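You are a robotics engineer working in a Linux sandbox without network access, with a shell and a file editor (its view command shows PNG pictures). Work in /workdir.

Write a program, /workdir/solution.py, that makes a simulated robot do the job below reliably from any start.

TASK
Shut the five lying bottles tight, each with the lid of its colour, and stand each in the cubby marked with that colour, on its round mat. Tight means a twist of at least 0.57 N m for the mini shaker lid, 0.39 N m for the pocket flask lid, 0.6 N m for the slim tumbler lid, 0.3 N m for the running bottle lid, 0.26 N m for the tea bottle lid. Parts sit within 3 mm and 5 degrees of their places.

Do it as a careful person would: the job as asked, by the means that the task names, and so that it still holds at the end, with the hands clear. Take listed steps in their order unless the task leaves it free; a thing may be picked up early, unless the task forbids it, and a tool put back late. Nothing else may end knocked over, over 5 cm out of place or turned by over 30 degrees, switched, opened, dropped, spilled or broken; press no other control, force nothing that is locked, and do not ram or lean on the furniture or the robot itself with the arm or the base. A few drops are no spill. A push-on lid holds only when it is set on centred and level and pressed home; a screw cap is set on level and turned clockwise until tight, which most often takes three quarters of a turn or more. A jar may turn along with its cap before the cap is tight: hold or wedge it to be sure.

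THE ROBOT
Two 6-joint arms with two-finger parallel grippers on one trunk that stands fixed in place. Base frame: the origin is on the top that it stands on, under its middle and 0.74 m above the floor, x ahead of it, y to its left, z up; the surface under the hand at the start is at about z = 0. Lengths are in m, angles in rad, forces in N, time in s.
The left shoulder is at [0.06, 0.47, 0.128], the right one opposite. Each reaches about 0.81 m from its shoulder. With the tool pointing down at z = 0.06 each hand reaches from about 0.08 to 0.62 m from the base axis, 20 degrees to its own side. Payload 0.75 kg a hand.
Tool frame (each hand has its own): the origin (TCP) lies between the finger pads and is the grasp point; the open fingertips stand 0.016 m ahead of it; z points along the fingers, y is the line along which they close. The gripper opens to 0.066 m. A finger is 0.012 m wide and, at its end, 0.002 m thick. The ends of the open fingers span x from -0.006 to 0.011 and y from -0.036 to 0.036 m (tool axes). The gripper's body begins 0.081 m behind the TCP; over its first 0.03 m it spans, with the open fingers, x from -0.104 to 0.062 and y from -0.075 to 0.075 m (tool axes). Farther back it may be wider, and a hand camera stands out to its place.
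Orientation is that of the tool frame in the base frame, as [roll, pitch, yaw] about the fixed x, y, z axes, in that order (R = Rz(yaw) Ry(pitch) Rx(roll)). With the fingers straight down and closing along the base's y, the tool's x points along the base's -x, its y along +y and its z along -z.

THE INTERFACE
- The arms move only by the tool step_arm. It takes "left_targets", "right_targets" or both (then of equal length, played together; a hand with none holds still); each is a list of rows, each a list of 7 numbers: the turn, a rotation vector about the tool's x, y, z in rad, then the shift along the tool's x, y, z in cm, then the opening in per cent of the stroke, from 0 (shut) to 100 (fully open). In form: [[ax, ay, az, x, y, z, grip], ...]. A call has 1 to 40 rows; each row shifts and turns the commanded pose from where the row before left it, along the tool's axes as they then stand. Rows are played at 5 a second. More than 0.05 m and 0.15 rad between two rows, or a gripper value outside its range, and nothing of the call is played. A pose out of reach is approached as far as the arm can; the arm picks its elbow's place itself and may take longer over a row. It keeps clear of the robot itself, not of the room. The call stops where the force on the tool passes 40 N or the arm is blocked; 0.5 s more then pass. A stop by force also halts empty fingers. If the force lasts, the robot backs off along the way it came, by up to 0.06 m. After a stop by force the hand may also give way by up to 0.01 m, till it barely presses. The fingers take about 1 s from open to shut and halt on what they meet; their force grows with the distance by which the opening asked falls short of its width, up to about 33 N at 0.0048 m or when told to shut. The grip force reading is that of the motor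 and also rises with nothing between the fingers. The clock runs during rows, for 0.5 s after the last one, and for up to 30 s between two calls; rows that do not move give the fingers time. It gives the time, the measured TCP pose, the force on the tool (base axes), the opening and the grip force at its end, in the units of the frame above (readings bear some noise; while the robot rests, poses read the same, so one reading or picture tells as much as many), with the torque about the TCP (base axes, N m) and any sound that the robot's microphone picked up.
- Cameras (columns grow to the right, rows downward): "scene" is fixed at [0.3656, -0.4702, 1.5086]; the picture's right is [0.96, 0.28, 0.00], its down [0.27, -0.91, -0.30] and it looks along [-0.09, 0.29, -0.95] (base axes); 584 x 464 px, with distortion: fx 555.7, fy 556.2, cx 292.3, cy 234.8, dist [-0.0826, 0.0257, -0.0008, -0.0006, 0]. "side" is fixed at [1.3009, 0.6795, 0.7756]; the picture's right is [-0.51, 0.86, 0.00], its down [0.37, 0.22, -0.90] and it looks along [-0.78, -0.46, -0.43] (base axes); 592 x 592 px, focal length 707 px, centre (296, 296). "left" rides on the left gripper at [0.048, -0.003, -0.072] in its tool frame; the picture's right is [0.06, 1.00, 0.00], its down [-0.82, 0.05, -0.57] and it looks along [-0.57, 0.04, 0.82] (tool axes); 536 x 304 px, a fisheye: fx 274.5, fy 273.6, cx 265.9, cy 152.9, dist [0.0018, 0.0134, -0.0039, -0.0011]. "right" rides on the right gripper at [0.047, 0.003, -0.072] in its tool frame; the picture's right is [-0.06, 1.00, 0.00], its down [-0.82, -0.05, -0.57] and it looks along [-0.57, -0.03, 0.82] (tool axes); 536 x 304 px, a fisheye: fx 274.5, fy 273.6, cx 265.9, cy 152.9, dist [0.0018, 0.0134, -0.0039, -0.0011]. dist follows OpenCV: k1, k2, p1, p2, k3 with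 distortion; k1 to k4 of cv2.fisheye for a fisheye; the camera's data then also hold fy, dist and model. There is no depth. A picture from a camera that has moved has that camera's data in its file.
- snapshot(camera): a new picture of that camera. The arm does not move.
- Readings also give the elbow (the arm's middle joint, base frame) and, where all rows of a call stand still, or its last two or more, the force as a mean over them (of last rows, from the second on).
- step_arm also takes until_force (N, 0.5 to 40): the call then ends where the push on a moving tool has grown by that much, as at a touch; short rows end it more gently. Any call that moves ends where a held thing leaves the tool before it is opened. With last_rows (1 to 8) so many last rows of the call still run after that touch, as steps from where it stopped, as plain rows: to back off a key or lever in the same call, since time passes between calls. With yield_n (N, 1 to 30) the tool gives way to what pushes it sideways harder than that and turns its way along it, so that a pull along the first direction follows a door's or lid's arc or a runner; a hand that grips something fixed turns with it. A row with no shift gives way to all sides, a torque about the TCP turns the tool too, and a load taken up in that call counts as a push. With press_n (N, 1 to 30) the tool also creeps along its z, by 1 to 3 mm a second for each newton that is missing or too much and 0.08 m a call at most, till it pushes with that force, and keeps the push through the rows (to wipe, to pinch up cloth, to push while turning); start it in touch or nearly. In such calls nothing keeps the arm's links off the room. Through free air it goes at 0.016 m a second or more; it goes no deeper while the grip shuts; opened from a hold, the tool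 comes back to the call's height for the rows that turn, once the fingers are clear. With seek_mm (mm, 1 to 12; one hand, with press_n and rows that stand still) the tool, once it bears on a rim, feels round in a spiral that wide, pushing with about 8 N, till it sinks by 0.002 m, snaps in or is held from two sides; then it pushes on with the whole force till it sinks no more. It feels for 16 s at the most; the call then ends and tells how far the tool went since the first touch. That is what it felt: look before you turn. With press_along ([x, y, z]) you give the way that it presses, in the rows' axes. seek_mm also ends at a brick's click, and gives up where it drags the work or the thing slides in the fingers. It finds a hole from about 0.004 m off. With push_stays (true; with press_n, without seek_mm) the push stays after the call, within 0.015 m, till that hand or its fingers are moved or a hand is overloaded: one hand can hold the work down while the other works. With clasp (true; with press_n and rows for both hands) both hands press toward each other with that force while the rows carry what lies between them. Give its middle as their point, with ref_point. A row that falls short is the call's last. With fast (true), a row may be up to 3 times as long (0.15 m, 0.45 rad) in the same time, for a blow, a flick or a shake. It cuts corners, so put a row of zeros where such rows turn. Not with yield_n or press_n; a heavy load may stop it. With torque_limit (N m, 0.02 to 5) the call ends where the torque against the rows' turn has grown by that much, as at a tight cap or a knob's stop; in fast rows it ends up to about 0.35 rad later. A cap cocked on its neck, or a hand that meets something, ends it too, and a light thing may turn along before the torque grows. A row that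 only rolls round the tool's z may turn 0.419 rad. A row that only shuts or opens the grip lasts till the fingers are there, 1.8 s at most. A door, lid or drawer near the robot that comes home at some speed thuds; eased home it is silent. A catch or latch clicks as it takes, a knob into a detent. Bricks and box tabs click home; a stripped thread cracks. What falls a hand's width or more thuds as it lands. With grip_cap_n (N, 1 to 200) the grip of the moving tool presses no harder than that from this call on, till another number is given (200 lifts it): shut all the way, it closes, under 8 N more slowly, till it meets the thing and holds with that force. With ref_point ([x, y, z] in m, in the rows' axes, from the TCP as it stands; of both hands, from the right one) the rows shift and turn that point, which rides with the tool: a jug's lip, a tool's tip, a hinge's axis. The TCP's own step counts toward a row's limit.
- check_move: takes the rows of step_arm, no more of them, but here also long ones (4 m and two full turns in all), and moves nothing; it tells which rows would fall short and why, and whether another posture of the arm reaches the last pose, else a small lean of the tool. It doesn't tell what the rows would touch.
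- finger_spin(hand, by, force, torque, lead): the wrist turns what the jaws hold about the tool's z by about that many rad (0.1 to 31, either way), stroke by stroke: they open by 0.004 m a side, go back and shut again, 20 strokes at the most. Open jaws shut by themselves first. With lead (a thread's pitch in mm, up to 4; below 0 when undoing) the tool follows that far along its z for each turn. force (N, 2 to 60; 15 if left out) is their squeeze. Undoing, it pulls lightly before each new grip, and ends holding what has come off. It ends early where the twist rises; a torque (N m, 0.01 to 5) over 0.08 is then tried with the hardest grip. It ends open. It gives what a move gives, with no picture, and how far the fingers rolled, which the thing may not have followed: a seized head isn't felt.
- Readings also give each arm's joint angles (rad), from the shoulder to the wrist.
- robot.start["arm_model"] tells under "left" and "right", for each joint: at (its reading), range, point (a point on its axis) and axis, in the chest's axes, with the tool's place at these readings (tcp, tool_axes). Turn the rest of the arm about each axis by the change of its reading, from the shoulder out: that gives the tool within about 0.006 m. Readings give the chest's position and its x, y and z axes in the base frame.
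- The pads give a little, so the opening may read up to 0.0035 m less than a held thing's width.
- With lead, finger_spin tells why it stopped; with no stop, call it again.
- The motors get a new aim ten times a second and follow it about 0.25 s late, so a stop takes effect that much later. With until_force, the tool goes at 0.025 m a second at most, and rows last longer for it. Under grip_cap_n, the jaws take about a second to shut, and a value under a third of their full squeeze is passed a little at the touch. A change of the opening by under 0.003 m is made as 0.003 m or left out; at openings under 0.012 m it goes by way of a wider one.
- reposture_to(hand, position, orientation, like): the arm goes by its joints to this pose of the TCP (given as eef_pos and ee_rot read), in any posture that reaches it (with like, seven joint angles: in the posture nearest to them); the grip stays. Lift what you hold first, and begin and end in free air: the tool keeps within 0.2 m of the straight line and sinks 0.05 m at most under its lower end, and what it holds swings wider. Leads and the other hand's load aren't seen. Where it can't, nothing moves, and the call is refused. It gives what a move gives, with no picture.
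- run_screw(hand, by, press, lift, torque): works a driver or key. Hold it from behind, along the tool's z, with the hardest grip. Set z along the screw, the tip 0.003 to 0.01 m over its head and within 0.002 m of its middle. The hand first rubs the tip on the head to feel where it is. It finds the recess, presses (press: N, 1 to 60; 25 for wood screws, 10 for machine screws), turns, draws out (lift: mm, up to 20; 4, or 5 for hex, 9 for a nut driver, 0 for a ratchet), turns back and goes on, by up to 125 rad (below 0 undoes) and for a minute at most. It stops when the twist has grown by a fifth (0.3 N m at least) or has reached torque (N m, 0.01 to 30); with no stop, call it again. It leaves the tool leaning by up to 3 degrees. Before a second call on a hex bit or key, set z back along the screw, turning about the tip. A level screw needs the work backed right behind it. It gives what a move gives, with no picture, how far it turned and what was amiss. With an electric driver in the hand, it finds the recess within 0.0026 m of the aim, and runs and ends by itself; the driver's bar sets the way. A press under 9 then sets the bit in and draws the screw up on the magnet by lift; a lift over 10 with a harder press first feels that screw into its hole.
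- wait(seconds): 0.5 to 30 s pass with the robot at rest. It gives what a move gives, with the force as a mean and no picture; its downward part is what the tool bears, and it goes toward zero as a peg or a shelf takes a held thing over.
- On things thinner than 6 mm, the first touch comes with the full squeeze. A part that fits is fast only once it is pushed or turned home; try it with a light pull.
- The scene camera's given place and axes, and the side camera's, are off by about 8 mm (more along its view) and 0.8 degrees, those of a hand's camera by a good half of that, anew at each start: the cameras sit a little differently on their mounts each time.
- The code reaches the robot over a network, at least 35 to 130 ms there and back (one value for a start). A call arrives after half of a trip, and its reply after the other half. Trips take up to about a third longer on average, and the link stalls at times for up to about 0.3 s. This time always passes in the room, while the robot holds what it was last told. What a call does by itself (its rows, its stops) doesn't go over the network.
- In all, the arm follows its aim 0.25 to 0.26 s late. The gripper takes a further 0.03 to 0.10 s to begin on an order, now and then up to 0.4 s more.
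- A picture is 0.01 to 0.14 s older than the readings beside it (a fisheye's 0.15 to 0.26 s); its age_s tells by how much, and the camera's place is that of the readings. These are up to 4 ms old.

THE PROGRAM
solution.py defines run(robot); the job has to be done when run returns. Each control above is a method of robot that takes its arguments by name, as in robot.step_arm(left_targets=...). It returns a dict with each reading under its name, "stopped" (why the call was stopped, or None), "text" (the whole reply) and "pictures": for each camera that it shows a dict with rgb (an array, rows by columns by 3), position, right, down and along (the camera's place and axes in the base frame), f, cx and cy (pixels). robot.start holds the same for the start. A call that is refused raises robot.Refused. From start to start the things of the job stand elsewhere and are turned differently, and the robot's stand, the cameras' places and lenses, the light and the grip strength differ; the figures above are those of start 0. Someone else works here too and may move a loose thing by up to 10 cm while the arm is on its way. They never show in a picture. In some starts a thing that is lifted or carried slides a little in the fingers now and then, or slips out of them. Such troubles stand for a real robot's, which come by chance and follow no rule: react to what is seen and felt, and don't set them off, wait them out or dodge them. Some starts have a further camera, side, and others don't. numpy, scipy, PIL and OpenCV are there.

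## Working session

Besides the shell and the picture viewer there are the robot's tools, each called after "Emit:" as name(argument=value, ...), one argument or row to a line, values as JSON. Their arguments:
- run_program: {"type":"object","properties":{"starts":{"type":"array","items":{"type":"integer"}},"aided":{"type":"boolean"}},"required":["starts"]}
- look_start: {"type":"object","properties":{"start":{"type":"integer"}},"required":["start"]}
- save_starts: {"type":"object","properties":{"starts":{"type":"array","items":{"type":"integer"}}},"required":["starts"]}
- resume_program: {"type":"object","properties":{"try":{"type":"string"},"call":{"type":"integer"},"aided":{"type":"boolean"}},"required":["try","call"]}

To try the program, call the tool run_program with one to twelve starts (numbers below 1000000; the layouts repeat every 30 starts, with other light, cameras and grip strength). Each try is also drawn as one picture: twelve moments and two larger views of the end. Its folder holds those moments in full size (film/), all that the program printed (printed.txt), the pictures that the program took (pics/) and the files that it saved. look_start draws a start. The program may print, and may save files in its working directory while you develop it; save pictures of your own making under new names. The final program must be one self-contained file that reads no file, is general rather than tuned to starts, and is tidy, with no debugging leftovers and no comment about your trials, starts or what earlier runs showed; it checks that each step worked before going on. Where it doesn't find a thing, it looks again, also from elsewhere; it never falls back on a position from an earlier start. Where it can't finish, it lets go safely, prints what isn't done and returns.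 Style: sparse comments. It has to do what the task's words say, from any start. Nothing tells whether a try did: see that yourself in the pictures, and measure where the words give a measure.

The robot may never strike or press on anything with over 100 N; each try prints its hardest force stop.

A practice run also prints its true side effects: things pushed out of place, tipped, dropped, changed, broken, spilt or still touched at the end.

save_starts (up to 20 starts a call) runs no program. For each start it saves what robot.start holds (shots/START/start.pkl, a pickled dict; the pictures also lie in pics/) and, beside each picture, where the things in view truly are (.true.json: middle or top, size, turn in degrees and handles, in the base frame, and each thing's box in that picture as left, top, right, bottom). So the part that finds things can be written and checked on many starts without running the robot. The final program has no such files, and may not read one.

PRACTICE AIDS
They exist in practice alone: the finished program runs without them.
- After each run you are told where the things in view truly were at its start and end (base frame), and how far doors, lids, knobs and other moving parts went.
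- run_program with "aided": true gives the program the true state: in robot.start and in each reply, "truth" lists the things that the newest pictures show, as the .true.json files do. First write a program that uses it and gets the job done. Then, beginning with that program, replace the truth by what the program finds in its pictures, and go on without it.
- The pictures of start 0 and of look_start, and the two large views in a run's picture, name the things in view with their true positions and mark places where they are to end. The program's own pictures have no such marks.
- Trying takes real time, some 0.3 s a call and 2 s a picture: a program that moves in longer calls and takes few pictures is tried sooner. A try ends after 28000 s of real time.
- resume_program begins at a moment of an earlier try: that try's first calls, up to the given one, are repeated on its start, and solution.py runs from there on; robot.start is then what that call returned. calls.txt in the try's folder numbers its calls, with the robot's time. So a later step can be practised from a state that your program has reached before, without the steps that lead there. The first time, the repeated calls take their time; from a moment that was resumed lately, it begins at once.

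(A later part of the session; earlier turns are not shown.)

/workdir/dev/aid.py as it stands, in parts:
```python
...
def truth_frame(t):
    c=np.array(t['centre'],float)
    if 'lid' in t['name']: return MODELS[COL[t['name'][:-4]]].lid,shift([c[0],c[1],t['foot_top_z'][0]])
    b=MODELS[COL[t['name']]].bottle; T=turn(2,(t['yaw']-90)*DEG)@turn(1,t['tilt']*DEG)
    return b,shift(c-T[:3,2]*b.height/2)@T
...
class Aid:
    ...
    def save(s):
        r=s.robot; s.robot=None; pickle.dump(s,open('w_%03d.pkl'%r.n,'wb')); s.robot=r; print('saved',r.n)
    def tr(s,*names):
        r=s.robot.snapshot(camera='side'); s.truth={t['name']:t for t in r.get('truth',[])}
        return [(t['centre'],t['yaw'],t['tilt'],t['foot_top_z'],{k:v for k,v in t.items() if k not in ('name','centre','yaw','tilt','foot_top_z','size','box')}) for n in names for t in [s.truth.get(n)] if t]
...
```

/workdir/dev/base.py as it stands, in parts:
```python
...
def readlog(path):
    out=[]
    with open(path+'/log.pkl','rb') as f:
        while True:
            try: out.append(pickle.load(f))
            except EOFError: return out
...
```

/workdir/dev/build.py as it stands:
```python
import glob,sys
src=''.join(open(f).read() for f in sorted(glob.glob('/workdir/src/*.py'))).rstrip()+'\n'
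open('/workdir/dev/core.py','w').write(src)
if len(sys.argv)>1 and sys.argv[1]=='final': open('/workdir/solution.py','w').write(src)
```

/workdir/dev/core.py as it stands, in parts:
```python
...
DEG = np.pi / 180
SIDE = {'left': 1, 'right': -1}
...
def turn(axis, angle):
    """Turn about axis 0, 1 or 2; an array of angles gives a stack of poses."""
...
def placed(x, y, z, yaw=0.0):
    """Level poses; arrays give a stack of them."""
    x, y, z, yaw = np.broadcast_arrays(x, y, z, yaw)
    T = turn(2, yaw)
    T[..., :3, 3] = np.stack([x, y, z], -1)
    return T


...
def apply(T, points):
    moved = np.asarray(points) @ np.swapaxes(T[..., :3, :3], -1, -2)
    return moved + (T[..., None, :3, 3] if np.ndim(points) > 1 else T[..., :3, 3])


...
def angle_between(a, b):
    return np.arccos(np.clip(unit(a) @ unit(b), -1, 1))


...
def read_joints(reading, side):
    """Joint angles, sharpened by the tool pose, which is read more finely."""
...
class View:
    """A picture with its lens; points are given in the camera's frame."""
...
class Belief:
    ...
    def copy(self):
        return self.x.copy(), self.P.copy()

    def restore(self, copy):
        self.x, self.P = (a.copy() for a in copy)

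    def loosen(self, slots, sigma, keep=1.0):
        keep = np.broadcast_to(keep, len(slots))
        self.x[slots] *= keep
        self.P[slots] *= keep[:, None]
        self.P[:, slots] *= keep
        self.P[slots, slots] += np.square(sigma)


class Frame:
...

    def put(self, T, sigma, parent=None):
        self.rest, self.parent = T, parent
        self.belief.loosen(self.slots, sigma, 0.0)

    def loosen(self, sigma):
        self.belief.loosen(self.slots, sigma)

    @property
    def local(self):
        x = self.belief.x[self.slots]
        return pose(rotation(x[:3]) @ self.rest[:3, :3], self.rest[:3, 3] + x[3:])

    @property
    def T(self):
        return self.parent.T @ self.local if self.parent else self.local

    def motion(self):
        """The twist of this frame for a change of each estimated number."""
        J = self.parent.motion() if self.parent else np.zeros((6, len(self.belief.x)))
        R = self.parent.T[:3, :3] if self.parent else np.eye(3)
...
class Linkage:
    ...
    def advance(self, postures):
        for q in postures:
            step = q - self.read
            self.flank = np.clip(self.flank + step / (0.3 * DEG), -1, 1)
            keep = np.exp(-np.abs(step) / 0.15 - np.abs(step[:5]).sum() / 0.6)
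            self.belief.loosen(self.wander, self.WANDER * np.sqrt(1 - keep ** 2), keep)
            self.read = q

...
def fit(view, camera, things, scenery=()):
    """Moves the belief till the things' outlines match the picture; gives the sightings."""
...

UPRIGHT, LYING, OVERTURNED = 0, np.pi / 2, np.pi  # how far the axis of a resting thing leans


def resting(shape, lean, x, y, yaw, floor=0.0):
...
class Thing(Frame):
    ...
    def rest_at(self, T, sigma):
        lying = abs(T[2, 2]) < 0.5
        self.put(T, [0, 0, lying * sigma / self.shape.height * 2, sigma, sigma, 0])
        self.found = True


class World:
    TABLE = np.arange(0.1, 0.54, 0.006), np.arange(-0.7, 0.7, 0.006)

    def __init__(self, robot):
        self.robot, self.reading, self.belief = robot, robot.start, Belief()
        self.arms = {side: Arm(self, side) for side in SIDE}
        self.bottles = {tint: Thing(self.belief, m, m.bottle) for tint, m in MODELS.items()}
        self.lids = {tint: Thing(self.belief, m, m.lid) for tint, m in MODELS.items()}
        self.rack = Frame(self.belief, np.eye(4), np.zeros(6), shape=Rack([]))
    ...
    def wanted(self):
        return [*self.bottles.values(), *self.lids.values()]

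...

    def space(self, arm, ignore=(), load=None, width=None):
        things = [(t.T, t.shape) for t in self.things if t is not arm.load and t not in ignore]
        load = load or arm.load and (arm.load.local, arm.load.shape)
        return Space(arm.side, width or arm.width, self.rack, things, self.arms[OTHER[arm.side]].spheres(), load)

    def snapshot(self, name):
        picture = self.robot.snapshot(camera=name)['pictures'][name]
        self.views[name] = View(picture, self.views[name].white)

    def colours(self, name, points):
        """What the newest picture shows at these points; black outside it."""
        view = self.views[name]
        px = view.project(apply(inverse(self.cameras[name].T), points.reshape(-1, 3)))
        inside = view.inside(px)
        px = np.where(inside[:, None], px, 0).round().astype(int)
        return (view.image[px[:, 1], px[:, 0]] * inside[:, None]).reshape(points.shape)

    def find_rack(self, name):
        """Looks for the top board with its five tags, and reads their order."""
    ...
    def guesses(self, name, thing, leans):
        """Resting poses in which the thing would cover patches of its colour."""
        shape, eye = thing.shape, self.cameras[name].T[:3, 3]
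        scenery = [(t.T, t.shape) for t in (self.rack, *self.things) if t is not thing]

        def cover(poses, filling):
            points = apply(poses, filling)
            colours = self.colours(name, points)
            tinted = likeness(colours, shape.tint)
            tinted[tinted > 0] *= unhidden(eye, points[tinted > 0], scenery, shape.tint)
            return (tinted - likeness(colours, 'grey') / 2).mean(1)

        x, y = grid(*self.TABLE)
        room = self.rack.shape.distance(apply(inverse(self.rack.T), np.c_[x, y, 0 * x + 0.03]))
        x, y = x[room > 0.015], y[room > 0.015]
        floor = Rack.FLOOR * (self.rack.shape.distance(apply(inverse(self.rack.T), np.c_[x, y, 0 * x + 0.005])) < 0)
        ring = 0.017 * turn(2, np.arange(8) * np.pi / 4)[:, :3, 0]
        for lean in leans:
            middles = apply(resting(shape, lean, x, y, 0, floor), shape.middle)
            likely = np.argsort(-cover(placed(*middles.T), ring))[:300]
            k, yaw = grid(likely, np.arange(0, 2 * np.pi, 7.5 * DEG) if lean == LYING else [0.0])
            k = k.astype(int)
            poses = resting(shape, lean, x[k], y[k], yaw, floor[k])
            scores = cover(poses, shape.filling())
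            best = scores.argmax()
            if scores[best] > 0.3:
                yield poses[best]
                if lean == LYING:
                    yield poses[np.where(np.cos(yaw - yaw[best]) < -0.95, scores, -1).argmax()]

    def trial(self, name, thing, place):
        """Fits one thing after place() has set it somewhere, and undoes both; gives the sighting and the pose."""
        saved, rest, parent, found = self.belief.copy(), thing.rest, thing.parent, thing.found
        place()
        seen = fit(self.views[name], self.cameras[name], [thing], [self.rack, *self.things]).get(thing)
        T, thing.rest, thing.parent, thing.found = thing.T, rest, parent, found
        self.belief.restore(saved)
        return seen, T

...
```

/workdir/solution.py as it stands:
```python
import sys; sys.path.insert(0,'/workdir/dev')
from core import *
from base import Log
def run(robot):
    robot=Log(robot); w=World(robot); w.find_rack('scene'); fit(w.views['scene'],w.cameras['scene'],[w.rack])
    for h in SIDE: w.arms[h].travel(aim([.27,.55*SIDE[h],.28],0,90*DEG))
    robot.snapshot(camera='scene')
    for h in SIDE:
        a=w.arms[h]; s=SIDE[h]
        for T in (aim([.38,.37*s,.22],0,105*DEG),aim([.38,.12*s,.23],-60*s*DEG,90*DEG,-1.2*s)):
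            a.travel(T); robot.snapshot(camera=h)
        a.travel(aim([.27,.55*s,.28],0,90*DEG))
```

```bash
cd /workdir; python3 - <<'E'
s=open('src/50_scene.py').read()
i=s.index('    def trial(self')
s=s[:i]+'''    def glint(self, name, thing, T):
        """How unlike the plain table the picture is where the neck of an open bottle would be."""
        if thing.shape is not thing.model.bottle:
            return 0
        neck = apply(T, 0.7 * thing.model.neck * CIRCLE + Z * (thing.shape.height - 0.006))
        return min(1, 5 * np.abs(self.colours(name, neck).max(-1) - 1).std())

    def trial(self, name, thing, place):
        """How well a thing fits the picture after place() has set it somewhere; the belief stays as it was."""
        saved = self.belief.copy(), thing.rest, thing.parent, thing.found
        place()
        seen = fit(self.views[name], self.cameras[name], [thing], self.scenery).get(thing)
        score = 0
        if seen:
            score = seen.support - seen.against + 0.2 * seen.support * self.glint(name, thing, thing.T)
            score *= score < 0 or seen.support > max(9, 0.3 * seen.count, 2 * seen.against)
        self.belief.restore(saved[0])
        thing.rest, thing.parent, thing.found = saved[1:]
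        return score

    def find(self, name, thing, *options):
        """Takes the best of the given ways to place a thing and of those that the newest picture suggests."""
        options = list(options)
        if not thing.parent:
            options += [lambda T=T: thing.rest_at(T, 0.008) for T in self.guesses(name, thing, (UPRIGHT, LYING))]
        scores = [self.trial(name, thing, place) for place in options]
        if options and max(scores) > 0:
            options[int(np.argmax(scores))]()
            return True
        return False

    def study(self, name):
        """Corrects the belief by the newest picture, and searches it for what is not where it was."""
        view, camera, before = self.views[name], self.cameras[name], self.belief.copy()
        seen = fit(view, camera, self.scenery, self.scenery)
        doubtful = [t for t in self.things if t in seen and seen[t].against > 4 + 0.4 * seen[t].support]
        missing = [t for t in self.wanted if not t.found]
        if not doubtful and not missing:
            return seen
        self.belief.restore(before)
        fit(view, camera, [t for t in self.scenery if t not in doubtful], self.scenery)
        changed = []
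        for thing in doubtful:
            old = seen[thing]
            if self.trial(name, thing, thing.unsettle) > max(0, old.support - old.against) + 5:
                self.find(name, thing, thing.unsettle)
                changed.append(thing)
            elif old.against > max(2 * old.support, 0.4 * old.count) and not thing.parent:
                thing.found = False
                missing.append(thing)
        changed += [thing for thing in sorted(missing, key=self.wanted.index) if self.find(name, thing)]
        seen.update(fit(view, camera, changed, self.scenery))
        return seen

    def look(self, name):
        self.snapshot(name)
        return self.study(name)
'''
s=s.replace('''        self.found = True


class World''','''        self.found = True

    def unsettle(self):
        """Allows for a slide between the fingers, or for a push along the table."""
        if self.parent:
            self.loosen([0.5 * DEG, 6 * DEG, 0.5 * DEG, 0.006, 0.0005, 0.006])
        else:
            self.loosen([0, 0, 0.1 * (self.lean == LYING), 0.008, 0.008, 0])


class World''')
s=s.replace('''    def space(self''','''    @property
    def scenery(self):
        return [self.rack, *self.things]

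    def space(self''')
s=s.replace("scenery = [(t.T, t.shape) for t in (self.rack, *self.things) if t is not thing]","scenery = [(t.T, t.shape) for t in self.scenery if t is not thing]")
s=s.replace("        ring = 0.017 * turn(2, np.arange(8) * np.pi / 4)[:, :3, 0]\n","")
s=s.replace("cover(placed(*middles.T), ring)","cover(placed(*middles.T), 0.017 * CIRCLE)")
s=s.replace("UPRIGHT, LYING, OVERTURNED = 0, np.pi / 2, np.pi  # how far the axis of a resting thing leans\n","UPRIGHT, LYING, OVERTURNED = 0, np.pi / 2, np.pi  # how far the axis of a resting thing leans\nCIRCLE = turn(2, np.arange(12) * np.pi / 6)[:, :3, 0]\n")
open('src/50_scene.py','w').write(s)
E
python3 dev/build.py; cat > dev/d2.py <<'E'
from core import *
import pickle,json,time,sys,glob
from aid import truth_frame,diff
from base import readlog
class R: pass
def errs(w,tr,rel):
    out=[];E=[]
    for t in w.wanted:
        nm=t.model.name+' lid'*int(t.shape.height<.05); k=t.model.tint[:2]+'L'*int(t.shape.height<.05)
        if not t.found: out.append(k+' MISSING'); continue
        sh,T=truth_frame(tr[nm]); E.append((k,t.middle-apply(T,sh.middle),angle_between(T[:3,2],t.T[:3,2])/DEG))
    med=np.median([e[1] for e in E],0)
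    return 'med %s max %.1f'%((med[:2]*1000).round(1),max(np.linalg.norm(e[1]-med) for e in E)*1000), out+['%s %.0fmm %.0fdeg'%(nm,np.linalg.norm(d-med)*1000,a) for nm,d,a in E if np.linalg.norm(d-med)>.015 or a>5]
for s in sys.argv[1].split(','):
    run='/workdir/runs/016_start'+s; L=readlog(run); r=R(); r.start=L[0][3]; t0=time.time(); tr={t['name']:t for t in r.start['truth']}
    w=World(r); w.find_rack('scene'); fit(w.views['scene'],w.cameras['scene'],[w.rack]); k=0
    for n,name,kw,res in L[1:]:
        if 'clock' in res:
            w.reading=res
            for h in SIDE: w.arms[h].linkage.advance([read_joints(res,h)])
        for c,p in res.get('pictures',{}).items():
            w.views[c]=View(p,w.views[c].white); S=w.study(c); k+=1
            np.save(run+'/dbg_%03d.npy'%n,np.vstack([np.c_[x.pixels,np.where(x.sure<.3,0,1+(np.abs(x.miss)>1))] for x in S.values()]))
            e=errs(w,tr,0)
            if k in (1,5) or e[1]: print(s,n,c,*e,(w.rack.T[:2,3]*1000).round(1) if k==5 else '','%.0fs'%(time.time()-t0),flush=True)
E
cd dev; export OMP_NUM_THREADS=1; (python3 d2.py 1,2,3,4,6,9 > /tmp/a.txt 2>&1 &  python3 d2.py 13,17,20,26,28,39 > /tmp/b.txt 2>&1; wait); cat /tmp/a.txt /tmp/b.txt
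```

```text
1 3 scene med [4.6 3.7] max 12.8 ['cr 12mm 179deg', 'or 13mm 180deg']  10s
1 5 left med [4.  4.1] max 12.0 ['cr 11mm 178deg', 'or 12mm 180deg']  10s
1 7 left med [5.1 3.4] max 11.9 ['cr 11mm 178deg', 'or 12mm 180deg']  10s
1 10 right med [4.4 1.5] max 13.6 ['cr 12mm 179deg', 'or 14mm 180deg']  11s
1 12 right med [ 2.6 -1.3] max 13.5 ['cr 12mm 180deg', 'or 13mm 180deg'] [217.1  -0.7] 11s
2 3 scene med [-1.6  5.1] max 215.0 ['piL MISSING', 'crL MISSING', 'grL MISSING', 'orL MISSING', 'blL 215mm 90deg']  12s
2 5 left med [-0.8  4.1] max 215.0 ['orL MISSING', 'blL 215mm 90deg', 'grL 38mm 90deg']  13s
2 7 left med [ 0.6 -0.5] max 214.7 ['blL 215mm 90deg']  14s
2 10 right med [ 1.4 -0. ] max 214.5 ['blL 214mm 90deg']  15s
2 12 right med [2.3 0.4] max 214.4 ['blL 214mm 90deg'] [217.2  -1.4] 15s
3 3 scene med [-4.6  1.9] max 223.6 ['piL MISSING', 'grL MISSING', 'orL MISSING', 'blL 224mm 90deg']  11s
3 5 left med [-5.4  1.1] max 224.2 ['grL MISSING', 'orL MISSING', 'blL 224mm 90deg']  13s
3 7 left med [-3.8 -1.2] max 224.6 ['blL 225mm 90deg', 'grL 8mm 90deg']  14s
3 10 right med [-2.2  1.2] max 224.4 ['piL 16mm 0deg', 'blL 224mm 90deg', 'grL 7mm 90deg']  15s
3 12 right med [-1.7  0.3] max 224.0 ['blL 224mm 90deg', 'grL 5mm 90deg'] [212.4   0.4] 15s
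4 3 scene med [-49.7   1.9] max 8.6 ['blL MISSING', 'grL 5mm 90deg']  9s
4 5 left med [-41.4   0. ] max 4.6 ['blL MISSING', 'grL 5mm 90deg']  10s
4 7 left med [-33.1  -6.4] max 6.8 ['blL MISSING', 'grL 4mm 90deg']  10s
4 10 right med [-26.5  -3.2] max 6.2 ['grL 5mm 90deg']  11s
4 12 right med [-21.    3.7] max 11.5 ['grL 12mm 90deg'] [200.4  50.7] 12s
6 3 scene med [-9.2  0. ] max 266.9 ['grL MISSING', 'orL 267mm 90deg']  11s
6 5 left med [-7.5 -0.1] max 266.7 ['orL 267mm 90deg']  12s
6 7 left med [-6.8 -1.3] max 266.9 ['orL 267mm 90deg']  12s
6 10 right med [-6.7 -1.2] max 267.0 ['orL 267mm 90deg']  12s
6 12 right med [-6.5 -1.1] max 267.0 ['orL 267mm 90deg'] [157.4  -1.3] 12s
9 3 scene med [-50.1 -14.4] max 10.3 ['blL MISSING', 'cr 10mm 179deg']  9s
9 5 left med [-40.7  -8.9] max 13.8 ['blL MISSING', 'cr 14mm 180deg']  9s
9 7 left med [-33.4 -11.9] max 15.3 ['blL MISSING', 'cr 15mm 180deg']  10s
9 10 right med [-27.5  -8.9] max 12.2 ['cr 12mm 180deg']  11s
9 12 right med [-21.9  -2. ] max 10.0 ['cr 10mm 179deg'] [205.3  45.3] 11s
13 3 scene med [-6.  -5.6] max 15.0 ['blL MISSING', 'cr 14mm 179deg', 'or 15mm 180deg']  9s
13 5 left med [-5.7 -6.3] max 16.1 ['blL MISSING', 'cr 15mm 179deg', 'or 16mm 180deg']  11s
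13 7 left med [-5.3 -7.2] max 14.6 ['cr 14mm 180deg', 'or 15mm 180deg']  11s
13 10 right med [-3.5 -5.9] max 12.2 ['cr 12mm 179deg', 'or 12mm 180deg']  12s
13 12 right med [-2.6 -4.9] max 12.4 ['cr 12mm 180deg', 'or 12mm 180deg'] [212.5  -3.7] 12s
17 3 scene med [0.6 4.6] max 3.3 []  10s
17 12 right med [2.8 1.1] max 2.2 [] [217.4  51.4] 11s
20 3 scene med [-36.9  17.9] max 416.8 ['blL 417mm 90deg']  9s
20 5 left med [-31.8  17.4] max 415.6 ['blL 416mm 90deg']  10s
20 7 left med [-26.8  15.8] max 415.6 ['blL 416mm 90deg', 'grL 18mm 0deg']  10s
20 10 right med [-22.3  13.5] max 416.0 ['grL MISSING', 'blL 416mm 90deg']  11s
20 12 right med [-20.2  11.7] max 415.9 ['blL 416mm 90deg'] [151.1   5. ] 12s
26 3 scene med [5.7 8.6] max 242.0 ['piL MISSING', 'crL MISSING', 'orL MISSING', 'or 13mm 179deg', 'blL 185mm 90deg', 'grL 242mm 0deg']  12s
26 5 left med [5.7 7.2] max 242.5 ['orL MISSING', 'or 14mm 179deg', 'blL 186mm 90deg', 'grL 242mm 0deg']  13s
26 7 left med [8.5 2.5] max 243.8 ['orL MISSING', 'or 14mm 180deg', 'blL 186mm 90deg', 'grL 244mm 0deg']  14s
26 10 right med [8.8 1.8] max 243.9 ['orL MISSING', 'or 14mm 180deg', 'blL 187mm 90deg', 'grL 244mm 0deg']  15s
26 12 right med [7.7 0.1] max 243.6 ['or 13mm 180deg', 'blL 186mm 90deg', 'grL 244mm 0deg'] [222.2  49.9] 15s
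28 3 scene med [-6.5  5.8] max 15.9 ['pi 16mm 2deg', 'cr 4mm 178deg', 'or 2mm 178deg']  10s
28 5 left med [-2.5  3.9] max 10.8 ['cr 7mm 178deg', 'or 6mm 179deg']  10s
28 7 left med [-0.5  2.3] max 9.6 ['cr 8mm 179deg', 'or 7mm 179deg']  10s
28 10 right med [-0.7  1.3] max 9.1 ['cr 9mm 179deg', 'or 8mm 179deg']  11s
28 12 right med [-0.9  1. ] max 8.5 ['cr 8mm 179deg', 'or 7mm 179deg'] [215.9  -1.2] 11s
39 3 scene med [-1.1  7.7] max 317.7 ['piL MISSING', 'blL MISSING', 'grL MISSING', 'or 10mm 179deg', 'crL 16mm 90deg', 'orL 318mm 90deg']  12s
39 5 left med [-1.   2.3] max 317.8 ['blL MISSING', 'or 11mm 179deg', 'piL 17mm 90deg', 'crL 15mm 90deg', 'grL 26mm 0deg', 'orL 318mm 90deg']  13s
39 7 left med [4.5 2.1] max 317.6 ['blL MISSING', 'or 14mm 179deg', 'piL 18mm 90deg', 'crL 15mm 90deg', 'grL 16mm 0deg', 'orL 318mm 90deg']  14s
39 10 right med [5.2 2.9] max 318.3 ['or 14mm 179deg', 'piL 19mm 90deg', 'crL 15mm 90deg', 'orL 318mm 90deg']  15s
39 12 right med [4.3 3.1] max 318.4 ['or 16mm 179deg', 'crL 15mm 90deg', 'orL 318mm 90deg'] [217.7  54.3] 15s
```

```bash
cd /workdir; ls; wc -l src/* dev/*.py
```

```text
dev
dev_truth.py
pics
runs
shots
solution.py
src
start0
   159 src/10_geometry.py
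   309 src/20_vision.py
   181 src/30_world.py
   227 src/40_motion.py
   195 src/50_scene.py
    40 dev/aid.py
    98 dev/ba.py
    78 dev/base.py
     4 dev/build.py
    20 dev/cam0.py
    25 dev/carve.py
  1071 dev/core.py
   811 dev/core_old.py
    15 dev/d1.py
    25 dev/d2.py
    16 dev/est.py
    15 dev/est2.py
    35 dev/ex1.py
    58 dev/ex2.py
    32 dev/ff.py
    53 dev/fing.py
    17 dev/fric.py
    14 dev/jl.py
    24 dev/ke.py
    13 dev/mont.py
    14 dev/show.py
    67 dev/shp.py
    22 dev/t1.py
    37 dev/t2.py
    11 dev/t3.py
    20 dev/t4.py
    13 dev/t5.py
    19 dev/t6.py
    21 dev/t7.py
    16 dev/t8.py
    15 dev/t9.py
   156 dev/vis.py
  3946 total
```

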